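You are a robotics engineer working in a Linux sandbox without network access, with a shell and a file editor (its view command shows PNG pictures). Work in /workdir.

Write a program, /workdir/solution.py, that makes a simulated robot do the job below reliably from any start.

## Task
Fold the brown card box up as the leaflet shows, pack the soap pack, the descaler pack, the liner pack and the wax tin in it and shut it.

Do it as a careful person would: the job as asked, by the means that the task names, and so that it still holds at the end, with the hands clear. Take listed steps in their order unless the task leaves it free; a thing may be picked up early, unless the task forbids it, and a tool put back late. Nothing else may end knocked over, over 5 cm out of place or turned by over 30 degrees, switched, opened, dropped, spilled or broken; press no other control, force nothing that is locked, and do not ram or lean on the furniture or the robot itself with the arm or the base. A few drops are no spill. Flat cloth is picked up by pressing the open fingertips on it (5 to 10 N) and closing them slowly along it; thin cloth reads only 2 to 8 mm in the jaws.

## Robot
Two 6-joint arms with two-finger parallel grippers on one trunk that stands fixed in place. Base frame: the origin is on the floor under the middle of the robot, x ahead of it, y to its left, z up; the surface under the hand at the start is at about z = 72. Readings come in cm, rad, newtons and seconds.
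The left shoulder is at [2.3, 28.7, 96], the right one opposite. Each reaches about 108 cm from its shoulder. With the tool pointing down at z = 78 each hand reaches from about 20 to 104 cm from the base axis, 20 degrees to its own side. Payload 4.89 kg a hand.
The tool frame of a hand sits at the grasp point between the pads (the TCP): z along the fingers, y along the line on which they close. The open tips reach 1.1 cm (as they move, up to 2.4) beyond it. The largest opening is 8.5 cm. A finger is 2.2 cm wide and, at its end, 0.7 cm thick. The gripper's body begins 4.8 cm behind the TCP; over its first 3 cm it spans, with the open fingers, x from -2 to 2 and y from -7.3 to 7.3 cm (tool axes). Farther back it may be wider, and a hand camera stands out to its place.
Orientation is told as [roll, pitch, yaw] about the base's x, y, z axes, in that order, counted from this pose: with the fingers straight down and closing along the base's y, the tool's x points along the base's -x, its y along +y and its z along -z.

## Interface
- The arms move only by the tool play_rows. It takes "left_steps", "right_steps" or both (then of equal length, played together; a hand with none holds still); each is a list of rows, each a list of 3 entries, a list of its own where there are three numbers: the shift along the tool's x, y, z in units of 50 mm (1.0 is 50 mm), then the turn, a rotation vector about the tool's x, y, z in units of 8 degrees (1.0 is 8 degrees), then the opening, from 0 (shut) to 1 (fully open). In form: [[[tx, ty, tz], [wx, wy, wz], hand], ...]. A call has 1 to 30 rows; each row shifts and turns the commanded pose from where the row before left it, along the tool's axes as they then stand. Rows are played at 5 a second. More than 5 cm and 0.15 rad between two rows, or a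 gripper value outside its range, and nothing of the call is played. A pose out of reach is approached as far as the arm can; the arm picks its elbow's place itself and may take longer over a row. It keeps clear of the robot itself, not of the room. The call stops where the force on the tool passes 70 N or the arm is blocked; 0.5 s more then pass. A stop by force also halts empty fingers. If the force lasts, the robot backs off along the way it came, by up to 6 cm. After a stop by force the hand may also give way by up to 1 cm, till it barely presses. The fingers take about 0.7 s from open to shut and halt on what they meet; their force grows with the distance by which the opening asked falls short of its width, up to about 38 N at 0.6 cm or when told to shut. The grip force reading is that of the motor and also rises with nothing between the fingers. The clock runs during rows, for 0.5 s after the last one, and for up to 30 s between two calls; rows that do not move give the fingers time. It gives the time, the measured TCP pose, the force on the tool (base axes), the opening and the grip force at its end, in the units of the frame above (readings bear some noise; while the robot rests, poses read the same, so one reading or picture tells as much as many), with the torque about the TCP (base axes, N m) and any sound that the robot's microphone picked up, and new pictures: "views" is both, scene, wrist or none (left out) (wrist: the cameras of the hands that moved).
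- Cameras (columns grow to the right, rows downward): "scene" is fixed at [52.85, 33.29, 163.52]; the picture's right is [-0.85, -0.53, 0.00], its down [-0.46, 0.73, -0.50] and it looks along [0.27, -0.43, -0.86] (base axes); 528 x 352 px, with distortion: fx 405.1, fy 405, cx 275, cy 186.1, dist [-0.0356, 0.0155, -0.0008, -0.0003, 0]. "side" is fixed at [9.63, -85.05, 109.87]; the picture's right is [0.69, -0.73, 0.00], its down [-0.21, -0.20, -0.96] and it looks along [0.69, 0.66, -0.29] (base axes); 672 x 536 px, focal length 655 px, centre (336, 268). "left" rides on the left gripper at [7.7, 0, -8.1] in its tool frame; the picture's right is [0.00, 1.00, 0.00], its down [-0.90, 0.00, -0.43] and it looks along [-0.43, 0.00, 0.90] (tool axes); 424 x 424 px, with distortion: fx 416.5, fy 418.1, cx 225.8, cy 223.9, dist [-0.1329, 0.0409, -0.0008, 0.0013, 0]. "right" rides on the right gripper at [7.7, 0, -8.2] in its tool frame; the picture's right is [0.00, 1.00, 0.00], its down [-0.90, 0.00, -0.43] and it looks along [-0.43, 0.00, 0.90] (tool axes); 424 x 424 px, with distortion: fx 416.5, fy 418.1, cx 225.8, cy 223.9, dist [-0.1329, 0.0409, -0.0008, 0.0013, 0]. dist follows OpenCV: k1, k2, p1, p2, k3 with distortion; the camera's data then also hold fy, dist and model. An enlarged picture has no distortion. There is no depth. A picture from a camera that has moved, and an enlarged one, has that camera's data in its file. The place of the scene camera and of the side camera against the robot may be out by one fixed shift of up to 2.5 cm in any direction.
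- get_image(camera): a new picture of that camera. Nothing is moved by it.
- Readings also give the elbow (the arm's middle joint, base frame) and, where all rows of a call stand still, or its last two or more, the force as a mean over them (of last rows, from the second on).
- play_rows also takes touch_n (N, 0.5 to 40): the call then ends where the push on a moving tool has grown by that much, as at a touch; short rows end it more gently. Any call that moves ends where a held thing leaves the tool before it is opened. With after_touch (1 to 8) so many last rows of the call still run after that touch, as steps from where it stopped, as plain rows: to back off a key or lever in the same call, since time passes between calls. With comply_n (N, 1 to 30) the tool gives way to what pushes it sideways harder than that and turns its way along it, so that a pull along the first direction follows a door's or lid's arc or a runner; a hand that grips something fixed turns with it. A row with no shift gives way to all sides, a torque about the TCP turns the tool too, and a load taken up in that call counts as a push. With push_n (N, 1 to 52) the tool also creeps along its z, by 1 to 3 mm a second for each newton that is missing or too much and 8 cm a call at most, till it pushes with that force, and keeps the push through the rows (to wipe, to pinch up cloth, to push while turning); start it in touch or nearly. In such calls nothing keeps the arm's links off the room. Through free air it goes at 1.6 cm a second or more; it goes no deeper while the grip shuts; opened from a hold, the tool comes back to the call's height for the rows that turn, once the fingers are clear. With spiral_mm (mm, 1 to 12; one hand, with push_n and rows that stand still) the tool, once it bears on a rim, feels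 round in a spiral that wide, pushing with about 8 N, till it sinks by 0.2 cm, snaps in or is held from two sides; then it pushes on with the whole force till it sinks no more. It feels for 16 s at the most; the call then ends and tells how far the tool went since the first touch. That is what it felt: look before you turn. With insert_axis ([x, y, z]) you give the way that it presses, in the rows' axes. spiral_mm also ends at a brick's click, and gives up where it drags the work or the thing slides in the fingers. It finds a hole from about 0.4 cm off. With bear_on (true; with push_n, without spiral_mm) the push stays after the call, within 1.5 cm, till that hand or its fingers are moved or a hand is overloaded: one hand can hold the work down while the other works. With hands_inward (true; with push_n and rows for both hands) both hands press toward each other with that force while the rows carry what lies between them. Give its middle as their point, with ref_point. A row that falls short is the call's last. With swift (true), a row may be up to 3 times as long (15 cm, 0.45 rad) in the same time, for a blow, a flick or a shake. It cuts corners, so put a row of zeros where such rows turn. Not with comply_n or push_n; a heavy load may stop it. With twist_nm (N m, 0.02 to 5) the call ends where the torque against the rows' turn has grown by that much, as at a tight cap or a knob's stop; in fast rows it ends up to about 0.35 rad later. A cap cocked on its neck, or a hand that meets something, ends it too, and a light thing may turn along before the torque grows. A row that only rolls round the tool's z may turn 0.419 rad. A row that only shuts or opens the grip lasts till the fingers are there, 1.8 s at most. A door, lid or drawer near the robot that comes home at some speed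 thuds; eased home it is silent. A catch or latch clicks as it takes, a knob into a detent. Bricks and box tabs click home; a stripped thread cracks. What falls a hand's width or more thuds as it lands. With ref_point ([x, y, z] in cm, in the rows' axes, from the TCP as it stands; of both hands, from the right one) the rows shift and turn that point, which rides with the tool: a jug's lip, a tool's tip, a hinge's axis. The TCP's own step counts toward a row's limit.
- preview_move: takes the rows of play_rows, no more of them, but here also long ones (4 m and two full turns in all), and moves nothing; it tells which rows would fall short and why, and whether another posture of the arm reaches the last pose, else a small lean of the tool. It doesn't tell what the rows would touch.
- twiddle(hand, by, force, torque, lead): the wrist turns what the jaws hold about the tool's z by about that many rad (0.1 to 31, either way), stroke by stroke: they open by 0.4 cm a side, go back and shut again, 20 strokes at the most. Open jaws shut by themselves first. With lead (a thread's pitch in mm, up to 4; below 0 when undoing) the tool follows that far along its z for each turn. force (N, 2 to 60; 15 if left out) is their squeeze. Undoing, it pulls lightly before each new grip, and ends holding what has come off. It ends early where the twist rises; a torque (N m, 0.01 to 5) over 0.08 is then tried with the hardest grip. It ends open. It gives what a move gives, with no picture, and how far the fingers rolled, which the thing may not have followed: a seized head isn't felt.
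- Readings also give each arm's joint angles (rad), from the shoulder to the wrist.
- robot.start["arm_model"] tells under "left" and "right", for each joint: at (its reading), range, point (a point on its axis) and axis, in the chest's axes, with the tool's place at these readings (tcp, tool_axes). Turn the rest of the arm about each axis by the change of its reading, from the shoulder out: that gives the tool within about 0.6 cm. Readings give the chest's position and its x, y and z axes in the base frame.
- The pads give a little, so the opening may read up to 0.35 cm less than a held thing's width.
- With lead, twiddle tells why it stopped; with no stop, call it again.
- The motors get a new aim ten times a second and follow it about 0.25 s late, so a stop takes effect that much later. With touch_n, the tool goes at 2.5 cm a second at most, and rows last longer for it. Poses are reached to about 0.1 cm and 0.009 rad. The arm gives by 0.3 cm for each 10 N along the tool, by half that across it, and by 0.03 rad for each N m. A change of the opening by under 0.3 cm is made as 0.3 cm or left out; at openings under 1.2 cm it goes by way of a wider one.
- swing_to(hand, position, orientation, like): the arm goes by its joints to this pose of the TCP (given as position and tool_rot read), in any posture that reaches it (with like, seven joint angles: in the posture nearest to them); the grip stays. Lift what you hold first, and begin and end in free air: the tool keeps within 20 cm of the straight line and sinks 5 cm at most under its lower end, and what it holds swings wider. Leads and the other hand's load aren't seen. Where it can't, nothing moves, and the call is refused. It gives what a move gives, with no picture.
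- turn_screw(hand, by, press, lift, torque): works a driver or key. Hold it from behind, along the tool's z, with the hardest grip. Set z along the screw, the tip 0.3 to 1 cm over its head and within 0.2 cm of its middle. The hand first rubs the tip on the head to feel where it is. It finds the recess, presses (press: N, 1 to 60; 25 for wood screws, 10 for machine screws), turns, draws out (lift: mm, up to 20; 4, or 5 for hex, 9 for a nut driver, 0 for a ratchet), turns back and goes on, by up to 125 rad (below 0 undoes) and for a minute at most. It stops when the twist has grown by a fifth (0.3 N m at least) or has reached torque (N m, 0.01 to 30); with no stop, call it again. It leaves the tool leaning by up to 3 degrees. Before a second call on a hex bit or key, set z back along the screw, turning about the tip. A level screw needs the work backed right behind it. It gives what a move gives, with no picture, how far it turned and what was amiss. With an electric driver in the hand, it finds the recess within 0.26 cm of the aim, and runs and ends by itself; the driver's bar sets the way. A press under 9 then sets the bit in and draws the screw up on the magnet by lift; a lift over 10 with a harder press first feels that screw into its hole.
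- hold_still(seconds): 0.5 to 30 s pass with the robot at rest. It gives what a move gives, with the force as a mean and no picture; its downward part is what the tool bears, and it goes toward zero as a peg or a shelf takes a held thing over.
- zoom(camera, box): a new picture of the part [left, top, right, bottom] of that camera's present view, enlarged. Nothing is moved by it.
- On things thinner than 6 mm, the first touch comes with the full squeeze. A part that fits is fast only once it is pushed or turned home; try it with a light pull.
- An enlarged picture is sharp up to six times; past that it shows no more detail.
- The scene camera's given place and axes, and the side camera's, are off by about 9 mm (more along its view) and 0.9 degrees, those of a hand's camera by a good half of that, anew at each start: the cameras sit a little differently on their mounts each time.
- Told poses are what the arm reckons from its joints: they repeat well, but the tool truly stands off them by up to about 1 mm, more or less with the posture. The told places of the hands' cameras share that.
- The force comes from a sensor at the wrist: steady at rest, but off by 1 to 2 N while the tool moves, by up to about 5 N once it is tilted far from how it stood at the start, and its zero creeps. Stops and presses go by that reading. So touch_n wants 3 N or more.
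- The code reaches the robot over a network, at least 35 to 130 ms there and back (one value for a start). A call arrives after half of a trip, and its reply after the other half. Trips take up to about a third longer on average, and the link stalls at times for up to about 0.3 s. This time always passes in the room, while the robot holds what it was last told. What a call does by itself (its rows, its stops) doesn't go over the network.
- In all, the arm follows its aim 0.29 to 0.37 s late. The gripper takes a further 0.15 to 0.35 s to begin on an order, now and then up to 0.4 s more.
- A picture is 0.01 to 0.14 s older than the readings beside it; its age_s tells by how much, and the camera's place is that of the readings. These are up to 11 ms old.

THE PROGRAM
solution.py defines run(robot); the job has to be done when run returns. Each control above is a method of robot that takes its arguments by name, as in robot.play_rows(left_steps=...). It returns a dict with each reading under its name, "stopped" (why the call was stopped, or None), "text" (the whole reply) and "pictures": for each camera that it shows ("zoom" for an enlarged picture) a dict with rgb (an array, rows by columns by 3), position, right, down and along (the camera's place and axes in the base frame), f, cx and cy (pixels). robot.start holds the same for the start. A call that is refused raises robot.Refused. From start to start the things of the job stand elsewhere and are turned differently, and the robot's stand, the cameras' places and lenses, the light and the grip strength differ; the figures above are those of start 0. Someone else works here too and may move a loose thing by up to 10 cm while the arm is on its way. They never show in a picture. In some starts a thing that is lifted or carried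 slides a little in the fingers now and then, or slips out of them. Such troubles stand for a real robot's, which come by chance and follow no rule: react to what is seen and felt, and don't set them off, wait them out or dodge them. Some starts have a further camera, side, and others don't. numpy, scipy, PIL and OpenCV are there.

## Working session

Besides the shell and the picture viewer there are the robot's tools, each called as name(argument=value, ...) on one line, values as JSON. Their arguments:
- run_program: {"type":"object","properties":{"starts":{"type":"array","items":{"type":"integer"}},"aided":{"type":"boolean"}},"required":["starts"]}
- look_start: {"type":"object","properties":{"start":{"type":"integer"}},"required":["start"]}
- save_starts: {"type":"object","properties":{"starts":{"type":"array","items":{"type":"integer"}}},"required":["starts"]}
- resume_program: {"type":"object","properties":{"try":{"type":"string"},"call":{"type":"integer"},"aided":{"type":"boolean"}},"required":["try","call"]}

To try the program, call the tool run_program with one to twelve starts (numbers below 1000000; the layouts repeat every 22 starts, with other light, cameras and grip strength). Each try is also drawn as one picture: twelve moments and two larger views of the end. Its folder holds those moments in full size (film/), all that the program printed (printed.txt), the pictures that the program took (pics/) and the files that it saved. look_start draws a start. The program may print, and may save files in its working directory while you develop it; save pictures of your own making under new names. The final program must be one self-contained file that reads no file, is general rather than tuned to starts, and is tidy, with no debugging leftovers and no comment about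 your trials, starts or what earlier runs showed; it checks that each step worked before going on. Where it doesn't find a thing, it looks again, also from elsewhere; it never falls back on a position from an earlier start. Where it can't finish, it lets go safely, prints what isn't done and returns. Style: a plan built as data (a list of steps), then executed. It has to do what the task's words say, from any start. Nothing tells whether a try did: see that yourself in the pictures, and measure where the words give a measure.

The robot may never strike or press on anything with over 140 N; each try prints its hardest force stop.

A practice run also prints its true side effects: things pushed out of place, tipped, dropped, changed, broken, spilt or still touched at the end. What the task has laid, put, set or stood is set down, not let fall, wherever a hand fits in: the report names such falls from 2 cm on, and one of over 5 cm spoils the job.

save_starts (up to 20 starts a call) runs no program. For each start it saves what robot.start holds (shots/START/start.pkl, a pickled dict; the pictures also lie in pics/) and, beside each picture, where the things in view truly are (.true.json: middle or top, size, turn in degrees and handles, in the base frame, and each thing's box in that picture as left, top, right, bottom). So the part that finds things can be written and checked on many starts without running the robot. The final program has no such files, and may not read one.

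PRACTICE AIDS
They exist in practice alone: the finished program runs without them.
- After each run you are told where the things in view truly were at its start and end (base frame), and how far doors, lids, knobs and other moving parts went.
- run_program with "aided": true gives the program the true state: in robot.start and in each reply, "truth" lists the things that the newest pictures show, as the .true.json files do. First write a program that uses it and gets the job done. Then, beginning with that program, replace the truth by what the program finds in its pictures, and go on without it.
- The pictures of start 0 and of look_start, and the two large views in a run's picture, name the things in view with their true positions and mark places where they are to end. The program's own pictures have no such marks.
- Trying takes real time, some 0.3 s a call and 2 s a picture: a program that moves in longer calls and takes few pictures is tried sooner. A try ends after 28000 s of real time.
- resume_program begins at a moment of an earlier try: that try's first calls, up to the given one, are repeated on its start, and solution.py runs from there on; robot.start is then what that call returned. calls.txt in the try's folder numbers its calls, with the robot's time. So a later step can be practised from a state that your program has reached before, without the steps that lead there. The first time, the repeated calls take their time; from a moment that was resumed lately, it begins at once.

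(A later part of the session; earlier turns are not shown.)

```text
truly, at the start (base frame, cm): brown card box middle [61.3, -37.3, 72.1], turned 72.0 degrees; soap pack middle [67.3, 5.7, 73.0], turned -158.0 degrees; brown card box inside top [61.1, -37.2, 72.3], turned 72.0 degrees; descaler pack middle [75.0, -12.2, 72.9], turned -63.0 degrees; liner pack middle [66.5, -15.5, 73.0], turned -63.0 degrees; wax tin middle [66.7, -5.5, 72.9], turned -19.0 degrees; lift rod middle [58.4, 29.7, 82.8], turned -90.0 degrees; brown card box left side middle [57.8, -47.8, 72.1], turned to 0.0 degrees (shut 90.0, open 0.0); brown card box left front ear middle [68.2, -51.3, 72.1], turned to -0.0 degrees (shut 90.0, open 0.0); brown card box front wall middle [71.6, -40.7, 72.1], turned to -0.0 degrees (shut 90.0, open 0.0); brown card box left back ear middle [47.5, -44.4, 72.1], turned to 0.0 degrees (shut 90.0, open 0.0); brown card box wall top middle [74.2, -41.6, 72.1], turned to -0.0 degrees (shut 90.0, open 0.0); brown card box back wall middle [51.0, -33.8, 72.1], turned to -0.0 degrees (shut 90.0, open 0.0); brown card box inner wall middle [76.9, -42.5, 72.1], turned to 0.0 degrees (shut 90.0, open 0.0); rod stand middle [58.3, 29.5, 75.0], turned -90.0 degrees; brown card box right side middle [64.8, -26.7, 72.1], turned to 0.0 degrees (shut 90.0, open 0.0)
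truly, at the end (base frame, cm): brown card box middle [59.8, -22.9, 72.1], turned -177.0 degrees; soap pack middle [56.5, -20.5, 73.3], turned -87.0 degrees; brown card box inside top [59.8, -23.1, 72.3], turned -177.0 degrees; descaler pack middle [63.4, -26.3, 73.2], turned 3.0 degrees; liner pack middle [62.7, -20.0, 73.3], turned -87.0 degrees; wax tin middle [56.9, -27.1, 73.2], turned -95.0 degrees; lift rod middle [58.4, 29.7, 82.8], turned -90.0 degrees; yellow tray middle [39.6, 32.0, 73.4], turned -90.0 degrees; pedal lever middle [41.4, 49.0, 72.8], turned -90.0 degrees; pedal pad middle [54.8, 39.5, 72.5], turned -90.0 degrees; rod stand middle [58.3, 29.5, 75.0], turned -90.0 degrees; hinge bracket middle [62.6, 39.7, 74.0], turned -90.0 degrees; hinge pin middle [60.3, 50.8, 72.8], turned -90.0 degrees; brown card box right back ear middle [54.3, -31.3, 74.6], turned to 89.6 degrees (shut 90.0, open 0.0); dustbin foot middle [47.4, 63.0, 73.9], turned -90.0 degrees
truly, parts that move: brown card box left side turns from 90 (shut) to 0 (open) degrees: 0 at the start, 0 to 156.4 on the way, 89.6 at the end; brown card box left front ear turns from 90 (shut) to 0 (open) degrees: -0 at the start, -60.3 to 140.2 on the way, 89.6 at the end; brown card box front wall turns from 90 (shut) to 0 (open) degrees: -0 at the start, -0.1 to 92 on the way, 89.5 at the end; brown card box left back ear turns from 90 (shut) to 0 (open) degrees: 0 at the start, -60.3 to 172 on the way, 89.6 at the end; brown card box wall top turns from 90 (shut) to 0 (open) degrees: -0 at the start, -0 to 80.8 on the way, 79.1 at the end; brown card box back wall turns from 90 (shut) to 0 (open) degrees: -0 at the start, -0.2 to 90.6 on the way, 87.6 at the end; brown card box inner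 wall turns from 90 (shut) to 0 (open) degrees: 0 at the start, 0 to 147.2 on the way, 99.9 at the end; brown card box right side turns from 90 (shut) to 0 (open) degrees: 0 at the start, 0 to 158.8 on the way, 89.6 at the end
2. ] edge 25.7 wax  err=[ 0.2 -0.   0. ] at [31.9  5.   0.9] desc err=[ 0.3  0.  -0.3] at [28.1 -5.   0.9] soap err=[ 0.2 -0.1 -0.6] at [42.7  8.   1. ] line err=[ 0.3 -0.1  0.4] at [22.3  2.   1. ]
[18] bring the box to where both 
  [22] take wax  err=[ 0.1 -0.1  0. ] at [31.9  5.   0.9] left tilt 0 w 5.4
  [27] located wax  err=[-0.  -0.2  0. ] at [28.6 29.1  0.9]
  [31] take desc err=[ 0.2 -0.1 -0.3] at [28.1 -4.9  1. ] left tilt 0 w 4.2
  [36] located desc err=[ 0.  -0.  -0.3] at [36.8 -1.9  0.9]
  [40] take line err=[ 0.2 -0.1 -1. ] at [22.2  2.1  1. ] left tilt 0 w 4.4
  [45] located line err=[-0.  -0.2 -0.4] at [19.1 32.2  1. ]
  [62] seen err=(-0.01,-0.05,-0.4) ls=59/57
  [73] seen err=(-0.12,-0.04,-0.0)
[73] size the box up with both ha
  [76] seen err=(-0.12,-0.03,-0.0)
  [82] seen err=(-0.07,0.04,-0.1)
[82] raise the right side
  [99] seen err=(-0.03,-0.04,-0.0) rs=83/83 rbe=-34/-36 rfe=-34/-34
[99] raise the left side
  [109] seen err=(-0.05,-0.05,0.1) ls=81/80 lbe=-32/-34 lfe=-32/-34
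[109] turn the back ears in
  [121] seen err=(-0.01,-0.07,0.0) rbe=75/83 lbe=74/86
[121] turn the front ears in
  [133] seen err=(0.02,-0.01,0.0) rs=79/83 rfe=74/86 ls=77/80 lfe=73/82
[133] crease the inner wall
  [148] seen err=(0.04,-0.06,0.1) iw=77/78
[148] raise the front wall and loc
  [169] seen err=(0.10,-0.05,0.2) fw=90/93 wt=79/84 iw=100/95 rs=89/88 rfe=90/90 ls=89/89 lfe=90/90
[169] square the back ears
  [182] seen err=(0.05,-0.08,0.0) rbe=92/93 lbe=93/95
[182] fold the lid's right wing up
  [199] seen err=(0.02,-0.09,-0.1) rw=100/112
[199] fold the lid's left wing up
  [217] seen err=(0.01,-0.07,-0.1) lw=100/99
[217] fold the lid's flap up
  [232] seen err=(0.08,-0.12,-0.1) flap=48/50
[232] pack the wax tin
  [236] take wax  err=[-0. -0.  0.] at [ 15.5 -23.    0.9] left tilt 0 w 5.4
  [247] seen err=(0.08,-0.08,-0.1)
[247] pack the descaler pack
  [251] take desc err=[0.  0.  0.1] at [-16.2 -19.3   1. ] left tilt 0 w 4.2
  [263] seen err=(0.05,-0.06,-0.1)
[263] pack the soap pack
  [267] take soap err=[ 0.3  0.1 -0.2] at [ -9.2 -28.3   1. ] right tilt 0 w 4.5
  [278] seen err=(0.06,-0.11,-0.1)
[278] pack the liner pack
  [282] take line err=[ 0.   0.  -0.2] at [ 21.9 -15.3   1. ] left tilt 0 w 4.4
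  [293] seen err=(0.08,-0.10,-0.1)
[293] lift the lid
  [306] seen err=(-0.02,-0.03,-0.2) bw=0/19
[306] shut the lid
  [326] seen err=(-0.04,0.04,0.1) bw=88/87 lid=95/89 flap=85/86 rbe=90/93 lbe=90/95
[326] take the hands away
end 327 calls 3098 s sim 871.6

start 31: the program ran to its end; ended at 828 s after 327 calls; force stops 0; side effects: none; picture: runs/048_start31/film.png
truly, at the start (base frame, cm): brown card box middle [76.7, -22.0, 72.1], turned -103.0 degrees; soap pack middle [69.2, 23.8, 73.0], turned -100.0 degrees; brown card box inside top [76.8, -22.1, 72.3], turned -103.0 degrees; descaler pack middle [67.0, 37.6, 72.9], turned 55.0 degrees; liner pack middle [64.6, 7.0, 73.0], turned 104.0 degrees; wax tin middle [85.1, 9.5, 72.9], turned 53.0 degrees; lift rod middle [68.5, 49.7, 82.8], turned -90.0 degrees; rod stand middle [68.3, 49.5, 75.0], turned -90.0 degrees; brown card box inner wall middle [60.7, -18.2, 72.1], turned to 0.0 degrees (shut 90.0, open 0.0); brown card box wall top middle [63.4, -18.9, 72.1], turned to -0.0 degrees (shut 90.0, open 0.0); brown card box right front ear middle [63.4, -30.3, 72.1], turned to -0.0 degrees (shut 90.0, open 0.0); brown card box front wall middle [66.1, -19.5, 72.1], turned to -0.0 degrees (shut 90.0, open 0.0); brown card box left front ear middle [68.5, -8.7, 72.1], turned to -0.0 degrees (shut 90.0, open 0.0); brown card box right side middle [74.1, -32.8, 72.1], turned to 0.0 degrees (shut 90.0, open 0.0); leaflet middle [102.4, 22.6, 85.3], turned -86.0 degrees; hinge bracket middle [72.6, 59.6, 74.0], turned -90.0 degrees
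truly, at the end (base frame, cm): brown card box middle [59.0, -9.8, 72.1], turned -178.0 degrees; soap pack middle [55.7, -7.2, 73.3], turned 92.0 degrees; brown card box inside top [59.0, -10.0, 72.3], turned -178.0 degrees; descaler pack middle [62.5, -13.3, 73.2], turned 2.0 degrees; liner pack middle [62.2, -6.9, 73.3], turned 92.0 degrees; wax tin middle [56.0, -13.9, 73.2], turned -16.0 degrees; lift rod middle [68.5, 49.7, 82.8], turned -90.0 degrees; yellow tray middle [49.6, 52.0, 73.4], turned -90.0 degrees
truly, parts that move: brown card box inner wall turns from 90 (shut) to 0 (open) degrees: 0 at the start, 0 to 149.9 on the way, 100.2 at the end; brown card box wall top turns from 90 (shut) to 0 (open) degrees: -0 at the start, -0 to 80.6 on the way, 78.8 at the end; brown card box right front ear turns from 90 (shut) to 0 (open) degrees: -0 at the start, -70.9 to 142.4 on the way, 89.6 at the end; brown card box front wall turns from 90 (shut) to 0 (open) degrees: -0 at the start, -0.1 to 91.2 on the way, 89.5 at the end; brown card box left front ear turns from 90 (shut) to 0 (open) degrees: -0 at the start, -68.8 to 142.1 on the way, 89.6 at the end; brown card box right side turns from 90 (shut) to 0 (open) degrees: 0 at the start, 0 to 158.7 on the way, 89.5 at the end; brown card box left side turns from 90 (shut) to 0 (open) degrees: 0 at the start, 0 to 158.4 on the way, 89.5 at the end; brown card box left back ear turns from 90 (shut) to 0 (open) degrees: 0 at the start, -68.8 to 172 on the way, 89.4 at the end
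[0] find the box and the four th
  [18] survey err=(0.02,-0.03,-0.4)
  home [ 57.9 -10. ] edge 34.7 wax  err=[0.2 0.1 0. ] at [-32.6   0.9   0.9] desc err=[ 0.1  0.1 -0.6] at [-55.8 -23.3   0.9] soap err=[ 0.2 -0.1  1. ] at [-42.8 -17.9   1. ] line err=[0.2 0.  0.2] at [-25.4 -18.5   1. ]
[18] bring the box to where both 
  [22] take line err=[ 0.  -0.2  0.3] at [-25.4 -18.6   1. ] left tilt 0 w 4.4
  [27] located line err=[ 0.2 -0.2 -0.1] at [-32.7 -13.9   1. ]
bring the box to where both hands reach it: the box has moved
  [34] seen err=(0.05,-0.04,-0.4)
  [63] seen err=(0.09,0.01,-0.4) rs=59/54
  [75] seen err=(-0.00,-0.14,-0.2)
[75] size the box up with both ha
  [78] seen err=(-0.00,-0.15,-0.2)
  [84] seen err=(-0.06,-0.05,-0.1)
[84] raise the right side
  [96] seen err=(-0.02,-0.11,-0.0) rs=82/81 rbe=-33/-33 rfe=-33/-34
[96] raise the left side
  [111] seen err=(-0.07,-0.09,-0.1) ls=82/81 lbe=-32/-34 lfe=-32/-34
[111] turn the back ears in
  [123] seen err=(-0.06,-0.10,0.0) rbe=75/82 lbe=73/83
[123] turn the front ears in
  [135] seen err=(-0.03,-0.12,-0.0) rs=79/81 rfe=74/85 ls=78/81 lfe=74/82
[135] crease the inner wall
  [149] seen err=(-0.01,-0.07,0.2) fw=3/0 iw=78/83
[149] raise the front wall and loc
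  [171] seen err=(0.02,-0.04,0.2) fw=90/94 wt=79/84 iw=100/95 rs=89/87 rfe=90/90 ls=89/89 lfe=90/90
[171] square the back ears
  [183] seen err=(0.01,-0.07,0.1) rbe=92/95 lbe=93/95
[183] fold the lid's right wing up
  [199] seen err=(0.01,-0.12,0.1) rw=100/100
[199] fold the lid's left wing up
  [215] seen err=(-0.07,-0.06,0.1) lw=100/98
[215] fold the lid's flap up
  [232] seen err=(-0.06,-0.12,0.0) flap=47/47
[232] pack the wax tin
  [236] take wax  err=[ 0.1 -0.   0. ] at [-27.  -18.6   0.9] left tilt 0 w 5.4
  [247] seen err=(-0.03,-0.11,0.0)
[247] pack the descaler pack
  [251] take desc err=[-0.   0.1  0.5] at [ -9.9 -47.3   1. ] left tilt 0 w 4.2
  [262] seen err=(-0.07,-0.11,0.0)
[262] pack the soap pack
  [267] take soap err=[-0.   0.1  0.8] at [-11.7 -33.4   1. ] left tilt 0 w 4.5
  [278] seen err=(-0.05,-0.08,0.0)
[278] pack the liner pack
  [282] take line err=[0.  0.  0.2] at [-12.8 -22.4   1. ] left tilt 0 w 4.4
  [293] seen err=(-0.03,-0.09,0.0)
[293] lift the lid
  [306] seen err=(-0.08,-0.05,0.2) bw=0/18
[306] shut the lid
  [326] seen err=(0.02,-0.01,0.5) bw=88/88 lid=94/89 flap=86/86 rbe=89/95 lbe=89/95
[326] take the hands away
end 327 calls 3124 s sim 828.0
```

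View /workdir/runs/048_start33/film.png

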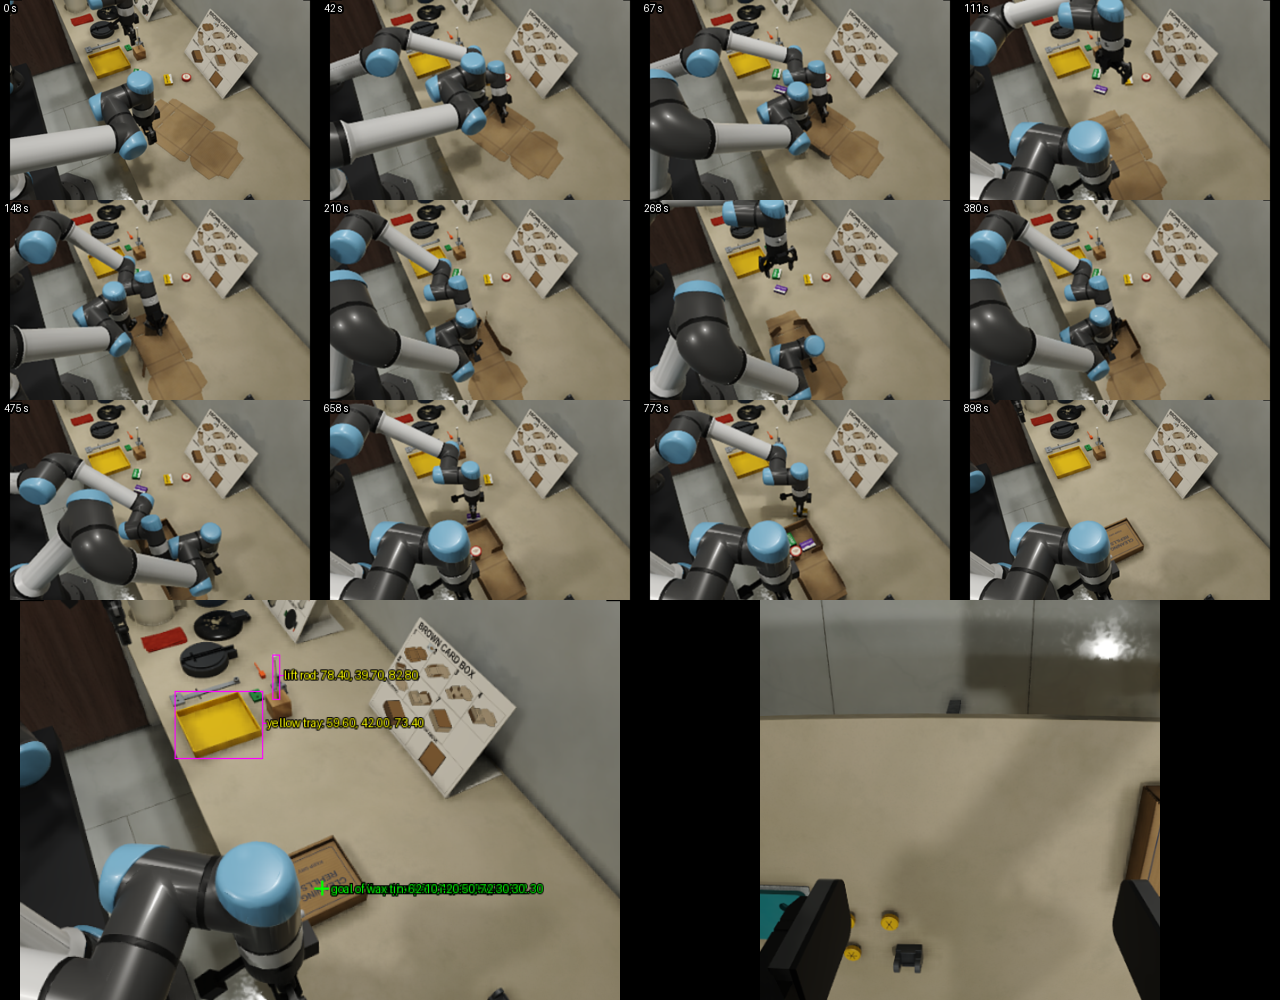

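```bash
cd /workdir; cp -r src src_048; awk '/== pack the descaler/,/== pack the soap/' runs/048_start33/log.txt | cut -c1-220 | head -30; echo; awk '/== bring the box/,/== size/' runs/048_start31/log.txt | cut -c1-220 | head -34; echo;  awk '/== pack the descaler/,/== pack the soap/' runs/048_start34/log.txt | cut -c1-220 | head -26
```

```text
== pack the descaler pack
232 t=612 27rows |r [ -6.55 -34.07   5.11] F[0 0 0] g=6.44/0  box[-0.1 -0.2 -0.1] 
233 image {'camera': 'right'}
   fit descaler pack 0.98 {'x': -0.02, 'y': -0.02, 'yaw': 0.57}
234 t=615 9rows |r [ -6.59 -34.1    1.06] F[0 1 1] g=6.44/0  
235 t=619 10rows |r [ -6.59 -34.09   0.65] F[0 1 1] g=4.16/7  
  [235] take desc err=[-0.1  0.1  0. ] at [ -6.7 -33.9   1. ] right tilt 0 w 4.2
236 t=623 12rows |r [ -4.6  -14.05   3.15] F[ 0  0 -1] g=4.16/7  
237 t=627 17rows |r [ -4.6  -14.07   3.15] F[ 0 -1  0] g=4.16/8  
238 image {'camera': 'left'}
   fit box 0.23 {'x': 0.03, 'y': 0.09, 'yaw': -0.25}
239 t=630 8rows |r [ -4.57 -14.14   0.64] F[ 0 -1  1] g=4.16/8  ["stopped in row 8 (right hand): the force on the tool changed by as much as was asked; the commanded pose now lies on the row's line, as far along as the t
240 t=633 11rows |r [ -4.56 -14.04   7.83] F[0 0 0] g=4.85/0  
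241 t=638 23rows  
242 image {'camera': 'left'}
243 image {'camera': 'right'}
   fit box 0.90 {'x': 0.02, 'y': 0.04, 'yaw': 0.03}
   fit box 0.91 {'x': -0.02, 'y': -0.04, 'yaw': -0.04, 'fw': -0.94, 'wt': 0.29, 'iw': 0.0, 'bw': 2.7, 'lid': -3.57, 'flap': 1.38, 'rs': -0.03, 'rw': 0.84, 'rbe': 0.37, 'rfe': 0.0, 'ls': -0.3, 'lw': 9.25, 'lbe': 1.28, 'lf
  [243] seen err=(-0.12,-0.15,0.1) lw=101/110
244 t=644 20rows  
245 image {'camera': 'left'}
246 image {'camera': 'right'}
247 t=647 8rows  
248 image {'camera': 'left'}
249 image {'camera': 'right'}
250 t=650 15rows  
251 image {'camera': 'left'}
252 image {'camera': 'right'}
253 t=653 8rows  
254 image {'camera': 'left'}

== bring the box to where both hands reach it
19 t=34 24rows |l [-25.43 -18.34   5.13] F[0 0 0] g=6.65/0  box[-0.  -0.   0.4] 
20 image {'camera': 'left'}
   fit liner pack 0.95 {'x': -0.26, 'y': -0.21, 'yaw': 0.09}
21 t=36 9rows |l [-25.2  -18.54   1.11] F[0 0 0] g=6.65/0  
22 t=40 10rows |l [-25.2  -18.54   0.66] F[0 0 1] g=4.37/6  
  [22] take line err=[ 0.  -0.2  0.3] at [-25.4 -18.6   1. ] left tilt 0 w 4.4
23 t=43 13rows |l [-32.7  -13.7    1.83] F[ 0  0 -1] g=4.37/8  
24 t=44 4rows |l [-32.68 -13.67   0.63] F[0 0 1] g=4.37/7  ["stopped in row 4 (left hand): the force on the tool changed by as much as was asked; the commanded pose now lies on the row's line, as far along as the tool go
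25 t=48 11rows |l [-32.73 -13.74   7.78] F[0 0 0] g=5.02/0  
26 t=50 11rows  
27 image {'camera': 'left'}
   fit liner pack 0.98 {'x': 0.24, 'y': 0.17, 'yaw': 2.5}
  [27] located line err=[ 0.2 -0.2 -0.1] at [-32.7 -13.9   1. ]
28 t=57 30rows |l [-4.18  0.01  1.59] F[ 0  0 -1] g=0.0/31  
29 image {'camera': 'right'}
   fit box 0.79 {'x': -0.99, 'y': 0.18, 'yaw': -0.03}
30 t=60 11rows |l [-6.42 -1.26  8.09] F[0 0 0] g=0.0/31  
31 t=67 30rows  
32 t=68 2rows  
33 image {'camera': 'left'}
34 image {'camera': 'right'}
   fit box 0.98 {'x': 0.03, 'y': -0.01, 'yaw': 0.01}
   fit box 0.96 {'x': -0.01, 'y': 0.0, 'yaw': -0.0, 'fw': 0.05, 'iw': 0.58, 'bw': -0.2, 'lid': 0.26, 'flap': 0.45, 'rs': 0.18, 'rw': 0.04, 'ls': 0.04, 'lw': 0.85}
  [34] seen err=(0.05,-0.04,-0.4)
35 t=72 14rows  
36 image {'camera': 'left'}
37 image {'camera': 'right'}
38 t=75 8rows  
39 image {'camera': 'left'}
40 image {'camera': 'right'}
41 t=78 15rows  
42 image {'camera': 'left'}
43 image {'camera': 'right'}

== pack the descaler pack
236 t=614 21rows |l [-22.64 -34.82   5.14] F[0 0 0] g=6.41/0  
237 image {'camera': 'left'}
   fit descaler pack 0.87 {'x': -0.11, 'y': 0.03, 'yaw': -0.48}
238 t=616 9rows |l [-22.68 -34.86   1.14] F[1 0 0] g=6.41/0  
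239 t=620 10rows |l [-22.68 -34.86   0.73] F[1 0 0] g=4.17/6  
  [239] take desc err=[ 0.1  0.1 -0.4] at [-22.6 -34.8   1. ] left tilt 0 w 4.2
240 t=626 25rows |l [-14.56   2.68   1.94] F[ 0  0 -1] g=4.17/6  
241 t=631 17rows |l [-14.57   2.66   1.94] F[0 0 0] g=4.17/6  
242 image {'camera': 'right'}
   fit box 0.94 {'x': 0.04, 'y': 0.04, 'yaw': -0.05}
243 t=635 17rows |l [-14.56   2.68   1.93] F[0 0 0] g=4.17/7  
244 image {'camera': 'left'}
   fit descaler pack 0.32 {'x': -0.62, 'y': -0.43, 'yaw': -11.58, 'z': 0.46}
245 t=637 4rows |l [-14.55   2.66   0.72] F[0 0 1] g=4.17/6  ["stopped in row 4 (left hand): the force on the tool changed by as much as was asked; the commanded pose now lies on the row's line, as far along as the tool 
246 t=640 11rows |l [-14.55   2.65   7.86] F[0 0 1] g=4.84/0  
247 t=645 20rows  
248 image {'camera': 'left'}
249 image {'camera': 'right'}
   fit box 0.95 {'x': 0.02, 'y': -0.0, 'yaw': 0.01}
   fit box 0.94 {'x': -0.05, 'y': -0.03, 'yaw': 0.05, 'fw': -0.21, 'wt': 0.23, 'iw': 0.0, 'bw': -0.15, 'lid': 0.15, 'flap': 0.34, 'rs': 0.3, 'rw': 2.63, 'rbe': 1.44, 'rfe': -1.54, 'ls': -0.52, 'lw': 0.1, 'lbe': 1.46, 'lf
  [249] seen err=(0.01,-0.10,0.3)
250 t=650 20rows  
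251 image {'camera': 'left'}
252 image {'camera': 'right'}
253 t=653 8rows  
```

```bash
cd /workdir; cat src/c_model.py src/d_eyes.py; cat offline.py; ls runs/048_start33/pics | head -5; ls runs/048_start33/pics | wc -l
```

```text
# ---------------------------------------------------------------- the things

CARD = 0.3
SIDE, WALL, LID = 8.4, 4.9, 15.8   # the base's half size, a wall's height and the lid's length, crease to crease
FRONT, BACK, RIGHT, LEFT = (0, -1), (0, 1), (1, 0), (-1, 0)
TABS = 2
NAMED = {1: "right", -1: "left"}


def mirrored(half):
    return half + [(-u, v) for u, v in half]


def panel_table():
    """Per panel of the flat blank: its parent, the way it points, its crease's distance and its outline."""
    panels = {
        "base": (None, None, None, mirrored([(8.5, -8.4), (8.5, 8.4)])),
        "front wall": ("base", (0, -1), 8.4, mirrored([(8.6, -8.4), (8.6, -13.3)])),
        "wall top": ("front wall", (0, -1), 13.3, mirrored([(8.2, -13.3), (8.2, -13.95)])),
        "inner wall": ("wall top", (0, -1), 13.95, mirrored([(8.3, -13.95), (8.05, -18.7)])),
        "back wall": ("base", (0, 1), 8.4, mirrored([(8.6, 8.4), (8.6, 13.3)])),
        "lid": ("back wall", (0, 1), 13.3, mirrored([(8.2, 13.3), (8.2, 29.1)])),
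        "flap": ("lid", (0, 1), 29.1, mirrored([(7.8, 29.1), (6.5, 33.1)])),
    }
    wing = [(8.05, 13.7), (9.9, 14.7), (11.3, 16.5), (12.25, 18.5), (12.25, 26.8), (8.05, 28.5)]
    for s, name in NAMED.items():
        panels[name + " side"] = ("base", (s, 0), 8.4, [(s * u, v) for u in (8.4, 13.5) for v in (-8.02, 8.02)])
        panels[name + " wing"] = ("lid", (s, 0), 8.05, [(s * u, v) for u, v in wing])
        panels[name + " tab"] = ("inner wall", (0, -1), 18.7, [(s * u, v) for u in (2.95, 6.45) for v in (-18.7, -19)])
        for end, e, far in (("back", 1, 13.67), ("front", -1, 14.04)):
            ear = [(8.8, 8.02), (13.32, 8.02), (13.32, far - 2), (12.3, far), (8.8, far)]
            panels[f"{name} {end} ear"] = (name + " side", (0, e), 8.02, [(s * u, e * v) for u, v in ear])
    return panels


def prism(outline, height):
    return np.array([(u, v, z) for u, v in outline for z in (0.0, height)])


PANELS = panel_table()
SLABS = {name: prism(panel[3], CARD) for name, panel in PANELS.items()}


def frame_of(state):
    return Frame(state["x"], state["y"], state["yaw"], state.get("z", 0))


def place_at(point, yaw, z=0.0):
    return dict(x=point[0], y=point[1], yaw=yaw, z=z)


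def box_parts(state):
    """The corners of every panel, for the box's place (x, y, yaw) and its creases' angles."""
    frame = frame_of(state)
    placed = {"base": (frame.axes, frame.origin)}
    for name, (parent, way, distance, _) in PANELS.items():
        if parent:
            R, t = placed[parent]
            crease = vec(way[0] * distance, way[1] * distance, CARD / 2)
            bend = turn((way[1], -way[0], 0), state[name])
            placed[name] = R @ bend, t + R @ (crease - bend @ crease)
    return [SLABS[name] @ R.T + t for name, (R, t) in placed.items()]


class Item(namedtuple("Item", "name size tint spot grip_yaw")):
    """A thing to pack: its size, its colour against the table, its place in the box and the
    direction there, from u, in which the fingers close on it. A round thing is as long as wide."""

    @property
    def round(self):
        return self.size[0] == self.size[1]

    def parts(self, state):
        length, width, height = self.size
        if self.round:
            outline = [(width / 2 * cos(a), width / 2 * sin(a)) for a in range(0, 360, 20)]
        else:
            outline = mirrored([(length / 2, -width / 2), (length / 2, width / 2)])
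        return [frame_of(state).to_world(prism(outline, height))]

    def distance(self, state, points):
        """How far these points lie outside it, seen from above."""
        beyond = abs(frame_of(state).to_local(points)[..., :2]) - np.divide(self.size[:2], 2)
        return np.linalg.norm(np.maximum(beyond, 0), axis=-1)


ITEMS = (
    Item("wax tin", (5.4, 5.4, 1.9), (0.9, 0.0), (3.1, 4.0), 0),
    Item("descaler pack", (6.6, 4.2, 1.9), (0.42, -1.1), (-3.4, 3.4), 90),
    Item("soap pack", (6.8, 4.5, 2.0), (-1.1, 0.55), (3.2, -2.9), 0),
    Item("liner pack", (7.0, 4.4, 2.0), (0.12, 1.4), (-3.2, -2.8), 0),
)


# ---------------------------------------------------------------- eyes

BROWN = vec(0.145, 0.20)   # the card's colour against the table's, as log(R/G) and log(G/B)
MOUNT_SPREAD = vec(0.4, 0.4, 0.4, 0.008, 0.008, 0.008)


def table_grid(step, height=0.0):
    x, y = np.meshgrid(np.arange(15, 125, step), np.arange(-85, 65, step), indexing="ij")
    return np.stack([x, y, np.full(x.shape, TABLE + height)], axis=-1)


def stamp(outlines, size):
    """A picture that is 1 within these convex outlines of (row, column) points."""
    picture = np.zeros(size, np.float32)
    for outline in outlines:
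        cv2.fillConvexPoly(picture, cv2.convexHull(np.int32(outline[:, ::-1] * 16)), 1, shift=4)
    return picture


def brownness(colour):
    """0 on the table and 1 on the card; NaN on other colours."""
    along = colour[..., :2] @ BROWN / (BROWN @ BROWN)
    across = colour[..., :2] @ unit((BROWN[1], -BROWN[0]))
    return np.where((along > -0.4) & (along < 2.2) & (abs(across) < 0.1), along, np.nan)


def card_evidence(colour):
    """1 on the card, -1 on the table and 0 on other colours."""
    return np.nan_to_num(np.clip(2 * brownness(colour) - 1, -1, 1))


def foreignness(profiles):
    """Along lines that start outside a thing: 0 on table and card, 1 on other colours and on white."""
    tint, light = profiles[..., :2], profiles[..., 2]
    along = np.clip(tint @ BROWN / (BROWN @ BROWN), -0.15, 1.4)
    coloured = np.linalg.norm(tint - along[..., None] * BROWN, axis=-1) / 0.15 - 0.3
    white = (light - light[:, :3].mean(axis=1, keepdims=True)) / 0.25 - 0.3
    return np.maximum.accumulate(np.clip(np.maximum(coloured, white), 0, 1), axis=1)


class View:
    """A picture of a hand's camera, as log(R/G), log(G/B) and log(G), with the fingers blanked out.
    Places in it are (x/z, y/z) in the camera's axes."""

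    def __init__(self, hand, picture, pose):
        self.hand, self.picture = hand, picture
        self.position = vec(*picture["position"])
        self.axes = Rotation.from_matrix([picture[k] for k in ("right", "down", "along")]).as_matrix()
        light = np.log(cv2.GaussianBlur(np.float32(picture["rgb"]), (0, 0), 0.8) + 4)
        self.colour = np.dstack([light[..., :2] - light[..., 1:], light[..., 1]])
        for side in (1, -1):
            finger = [(x, side * (pose.gap / 2 + y), z) for x in (-1.6, 1.6)
                      for z, wide in ((tip_reach(pose.gap) + 0.3, 1.8), (-3, 3)) for y in (-0.5, wide)]
            outline = self.pixels(self.project(finger @ pose.R.T + pose.p, np.zeros(6)))
            self.colour[stamp([outline.T], light.shape[:2]) > 0] = np.nan

    def project(self, points, mount):
        local = ((points - self.position) @ self.axes.T - mount[:3]) @ Rotation.from_rotvec(mount[3:]).as_matrix()
        return local[..., :2] / np.maximum(local[..., 2:], 1.0)

    def pixels(self, places):
        x, y = np.moveaxis(np.clip(places, -1, 1), -1, 0)
        k1, k2, p1, p2, k3 = self.picture["dist"]
        r2 = x * x + y * y
        scale = 1 + r2 * (k1 + r2 * (k2 + r2 * k3))
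        column = self.picture["cx"] + self.picture["f"] * (x * scale + 2 * p1 * x * y + p2 * (r2 + 2 * x * x))
        row = self.picture["cy"] + self.picture["fy"] * (y * scale + p1 * (r2 + 2 * y * y) + 2 * p2 * x * y)
        return np.array([row, column]) - 0.5

    def sample(self, places):
        """The colour at these places; NaN outside the picture."""
        pixels = self.pixels(places)
        return np.stack([ndimage.map_coordinates(self.colour[..., k], pixels, order=1, cval=np.nan)
                         for k in range(3)], axis=-1)


Marks = namedtuple("Marks", "start end share normal found asked")


class Eyes:
    """Fits outlines of convex parts to the pictures of the hands' cameras."""

    def __init__(self):
        self.mount = {hand: np.zeros(6) for hand in HANDS}
        self.table = {}

    def learn_table(self, views):
        """The commonest colour in each camera's pictures is the table's."""
        for hand in {view.hand for view in views}:
            tints = np.concatenate([v.colour[::3, ::3, :2].reshape(-1, 2) for v in views if v.hand == hand])
            edges = np.arange(-0.3, 0.7, 0.01)
            counts = ndimage.gaussian_filter(np.histogram2d(*tints.T, bins=[edges, edges])[0], 2)
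            self.table[hand] = vec(*edges[list(np.unravel_index(counts.argmax(), counts.shape))] + 0.005, 0)

    def colour_at(self, view, points):
        return view.sample(view.project(points, self.mount[view.hand])) - self.table[view.hand]

    def marks(self, view, parts, beside, signal, window):
        """Points along the parts' common outline, clear of the parts `beside` them,
        and where the picture shows the outline near each point."""
        own, parts = sum(map(len, parts)), [*parts, *beside]
        corners = view.project(np.concatenate(parts), self.mount[view.hand])
        pixel, reach = 1 / view.picture["f"], window / view.picture["f"]
        firsts = np.cumsum([0] + [len(part) for part in parts])
        hulls = [a + cv2.convexHull(np.float32(corners[a:b] / pixel), returnPoints=False)[:, 0]
                 for a, b in zip(firsts, firsts[1:])]
        start, end = np.concatenate(hulls), np.concatenate([np.roll(hull, -1) for hull in hulls])
        along = corners[end] - corners[start]
        length = np.linalg.norm(along, axis=1) + 1e-9
        normals = along[:, ::-1] * (1, -1) / length[:, None]
        offsets = np.sum(normals * corners[start], axis=1)
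        hull_starts = np.cumsum([0] + [len(hull) for hull in hulls[:-1]])

        def covered(places):
            return (np.maximum.reduceat(places @ normals.T - offsets, hull_starts, axis=-1) < 0).any(axis=-1)

        counts = np.minimum(np.round(length / (4 * pixel)), 80).astype(int) * (start < own)
        edge = np.repeat(np.arange(len(start)), counts)
        share = np.concatenate([(np.arange(n) + 0.5) / max(n, 1) for n in counts])[:, None]
        solid = np.concatenate(parts)
        place = view.project(solid[start[edge]] * (1 - share) + solid[end[edge]] * share, self.mount[view.hand])
        normal = normals[edge]
        keep = covered(place - reach * normal) & (abs(place) < 0.6).all(axis=1)
        for out in (0.3 * pixel, reach / 2, reach):
            keep &= ~covered(place + out * normal)
        edge, share, place, normal = edge[keep], share[keep], place[keep], normal[keep]
        steps = np.linspace(reach, -reach, 4 * window + 1)
        colour = view.sample(place[:, None] + steps[:, None] * normal[:, None]) - self.table[view.hand]
        level, seen = signal(colour), np.isfinite(colour).all(axis=(1, 2))
        outer, inner = level[:, :3].mean(axis=1), level[:, -3:].mean(axis=1)
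        good = seen & (inner > 0.6) & (outer < 0.4) & (inner - outer > 0.5)
        filled = (level[good] - (inner + outer)[good, None] / 2) * 2 / (inner - outer)[good, None] + 0.5
        shift = (np.clip(np.nan_to_num(filled, nan=1), 0, 1).mean(axis=1) - 0.5) * len(steps) * (steps[0] - steps[1])
        return Marks(start[edge[good]], end[edge[good]], share[good], normal[good],
                     place[good] + shift[:, None] * normal[good], seen.sum())

    def fit(self, shape, state, spread, views, signal, windows=(16, 8, 5, 4), calibrate=(), beside=()):
        """Adjust the entries of `state` named in `spread`, and the mounts of the hands in `calibrate`,
        till the shape's outline lies on the pictures. Gives the new state and the share that fits."""
        names, guess = list(spread), vec(*(state[name] for name in spread))
        scale = np.concatenate([list(spread.values())] + [MOUNT_SPREAD] * len(calibrate))

        def unpack(x):
            values = x * scale
            mounts = {**self.mount, **dict(zip(calibrate, values[len(names):].reshape(-1, 6)))}
            return {**state, **dict(zip(names, guess + values[:len(names)]))}, mounts

        def errors(x, marks):
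            trial, mounts = unpack(x)
            solid, pixels = np.concatenate(shape(trial)), []
            for view, m in zip(views, marks):
                place = view.project(solid[m.start] * (1 - m.share) + solid[m.end] * m.share, mounts[view.hand])
                pixels.append(np.sum((place - m.found) * m.normal, axis=1) * view.picture["f"])
            return np.concatenate(pixels + [x])

        x = np.concatenate([np.zeros(len(names))] + [self.mount[hand] / MOUNT_SPREAD for hand in calibrate])
        for window in windows:
            marks = [self.marks(view, shape(unpack(x)[0]), beside, signal, window) for view in views]
            x = least_squares(errors, x, args=(marks,), loss="cauchy", f_scale=window / 4, max_nfev=12).x
            self.mount = unpack(x)[1]
        close = np.sum(abs(errors(x, marks)[:-len(x)]) < 2)
        return unpack(x)[0], close / max(sum(m.asked for m in marks), 20)

    def search_box(self, state, views):
        """The place on the whole table where the box's footprint matches best."""
        grid = table_grid(1.0)
        seen = np.float32(np.clip(sum(card_evidence(self.colour_at(view, grid)) for view in views), -1, 1))
        found = []
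        for yaw in range(-180, 180, 3):
            parts = box_parts({**state, "x": 37, "y": 37, "yaw": yaw})
            score = cv2.filter2D(seen, -1, stamp([p[:, :2] for p in parts], (75, 75)), borderType=cv2.BORDER_CONSTANT)
            found.append((score.max(), *grid.reshape(-1, 3)[score.argmax(), :2], yaw))
        return {**state, **dict(zip(("x", "y", "yaw"), max(found)[1:]))}

    def search_angle(self, state, name, angles, views):
        """Which of these angles of a crease matches the pictures best; in doubt, the one it has."""
        places = (np.stack(np.mgrid[:424, :424], axis=-1) - 212) / 400
        seen = [card_evidence(view.sample(places) - self.table[view.hand]) for view in views]

        def match(angle):
            parts = box_parts({**state, name: angle})
            shapes = ([view.project(p, self.mount[view.hand]) * 400 + 212 for p in parts] for view in views)
            return sum(np.sum(s * stamp(shape, s.shape)) for s, shape in zip(seen, shapes)) - 3 * abs(angle - state[name])

        return max([state[name], *angles], key=match)

    def fit_item(self, item, place, views, beside, windows, **spread):
        spread = dict(x=1.2, y=1.2, **spread) if item.round else dict(x=1.2, y=1.2, yaw=12, **spread)
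        return self.fit(item.parts, place, spread, views, foreignness, windows, beside=beside)

    def find_item(self, item, views, beside):
        """The item's place, on the table or else on top of another item; or None."""
        for floor in (0.0, 2.0):
            grid, tried, found = table_grid(0.4, floor + item.size[2] - 0.5), [], []
            for view in views:
                tint = np.nan_to_num(self.colour_at(view, grid)[..., :2])
                coloured = tint @ unit(item.tint) > np.maximum(0.45, 0.93 * np.linalg.norm(tint, axis=-1))
                labels = ndimage.label(coloured, np.ones((3, 3)))[0]
                areas = np.bincount(labels.ravel()) * 0.4 ** 2
                for label in np.flatnonzero((areas > 3) & (areas < 55)):
                    middle, sides, yaw = cv2.minAreaRect(np.float32(grid[labels == label][:, :2]))
                    borne = not floor or any(np.hypot(*(part.mean(axis=0)[:2] - middle)) < 6 for part in beside)
                    if borne and all(np.hypot(*np.subtract(middle, other)) > 0.6 for other in tried):
                        tried.append(middle)
                        guess = place_at(middle, yaw + 90 * (sides[1] > sides[0]), floor)
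                        found.append(self.fit_item(item, guess, views, beside, (11, 8, 6, 5)))
            place, share = max(found, key=lambda result: result[1], default=(None, 0))
            if share > 0.55:
                return place
        return None


class Room:
    """Where the table begins, and how far each place over it lies from things that are not the job's.
    A place is free if bare table is seen through it in any picture."""

    LAYER = 5.0

    def __init__(self, eyes, views, own_parts):
        grid = table_grid(1.0)
        self.corner = grid[0, 0, :2]
        bare = [self.bare_table(eyes.colour_at(view, grid)) for view in views]
        own = stamp([part[:, :2] - self.corner for part in own_parts], grid.shape[:2]) > 0
        free = np.any(bare, axis=0) | ndimage.binary_dilation(own, iterations=3)
        ahead = abs(grid[0, :, 1] + 18) < 28
        first = 1 + np.max(np.flatnonzero(free[:55, ahead].mean(axis=1) < 0.75), initial=0)
        self.edge = grid[first, 0, 0] - 1.3
        free[5:first + 2] = True
        labels = ndimage.label(~free)[0]
        free |= (np.bincount(labels.ravel()) < 7)[labels]
        layers = [ndimage.distance_transform_edt(free)]
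        for height in self.LAYER * np.arange(1, 6):
            for view, seen in zip(views, bare):
                eye = view.position - UP * TABLE
                behind = eye + (grid - UP * TABLE - eye) * eye[2] / (eye[2] - height)
                free |= ndimage.map_coordinates(seen, np.moveaxis(behind[..., :2] - self.corner, -1, 0), order=0)
            layers.append(ndimage.distance_transform_edt(free))
        self.distance = np.array(layers + [np.full(free.shape, 50.0)])

    @staticmethod
    def bare_table(colour):
        """The wide, even stretches of the table's colour."""
        level = colour[..., :2] @ BROWN / (BROWN @ BROWN)
        even = (abs(level) < 0.5) & (abs(colour[..., :2] @ unit((BROWN[1], -BROWN[0]))) < 0.08)
        for axis in (0, 1):
            even &= abs(np.diff(colour[..., 2], axis=axis, prepend=np.nan)) < 0.15
            even &= abs(np.diff(level, axis=axis, prepend=np.nan)) < 0.25
        labels, count = ndimage.label(ndimage.binary_opening(even, np.ones((2, 2))))
        wide = [k for k in range(1, count + 1) if np.sum(labels == k) > 200 and np.median(level[labels == k]) > -0.25]
        return np.isin(labels, wide)

    def clearance(self, points):
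        x, y, z = np.moveaxis(np.asarray(points) - (*self.corner, TABLE), -1, 0)
        return ndimage.map_coordinates(self.distance, [z // self.LAYER, x, y], order=1, mode="nearest")


import sys,glob,pickle,base64,os
src=''.join(open(f).read() for f in sorted(glob.glob('/workdir/src/*.py')))
exec(src); DEV={}; exec(open('/workdir/dev.py').read())
def log(*a): pass
class Rb: start=pickle.load(open('/workdir/shots/0/start.pkl','rb'))
def state(f):
    DEV['state']=base64.b64encode(open(f,'rb').read()); w,i=restore(Rb()); W[0]=w; return w
import json,re
from PIL import Image
def load(f,gap=8.5):
    p=json.load(open(f[:-4]+'.json'));p['rgb']=np.array(Image.open(f).convert('RGB'))
    R=np.array([p['right'],p['down'],p['along']]).T@np.array([[0,1,0],[-.903,0,-.429],[-.429,0,.903]])
    return View(os.path.basename(f)[:-4].split('_')[1],p,Pose(p['position']-R@vec(7.7,0,-8.15),R,gap))
def pics(d):
    """call number -> picture file"""
    fs=[f for f in sorted(glob.glob(d+'/pics/*.png')) if '/000_' not in f]
    ns=[int(l.split()[0]) for l in open(d+'/log.txt') if re.match(r'\d+ image',l)]
    assert len(fs)==len(ns),(len(fs),len(ns)); return dict(zip(ns,fs))
def states(d): return {int(f.split('_')[-1][:-4]):f for f in sorted(glob.glob(d+'/state_*.pkl'),key=lambda f:int(f.split('_')[-1][:-4]))}
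000_left.json
000_left.png
000_right.json
000_right.png
000_scene.json
196
```

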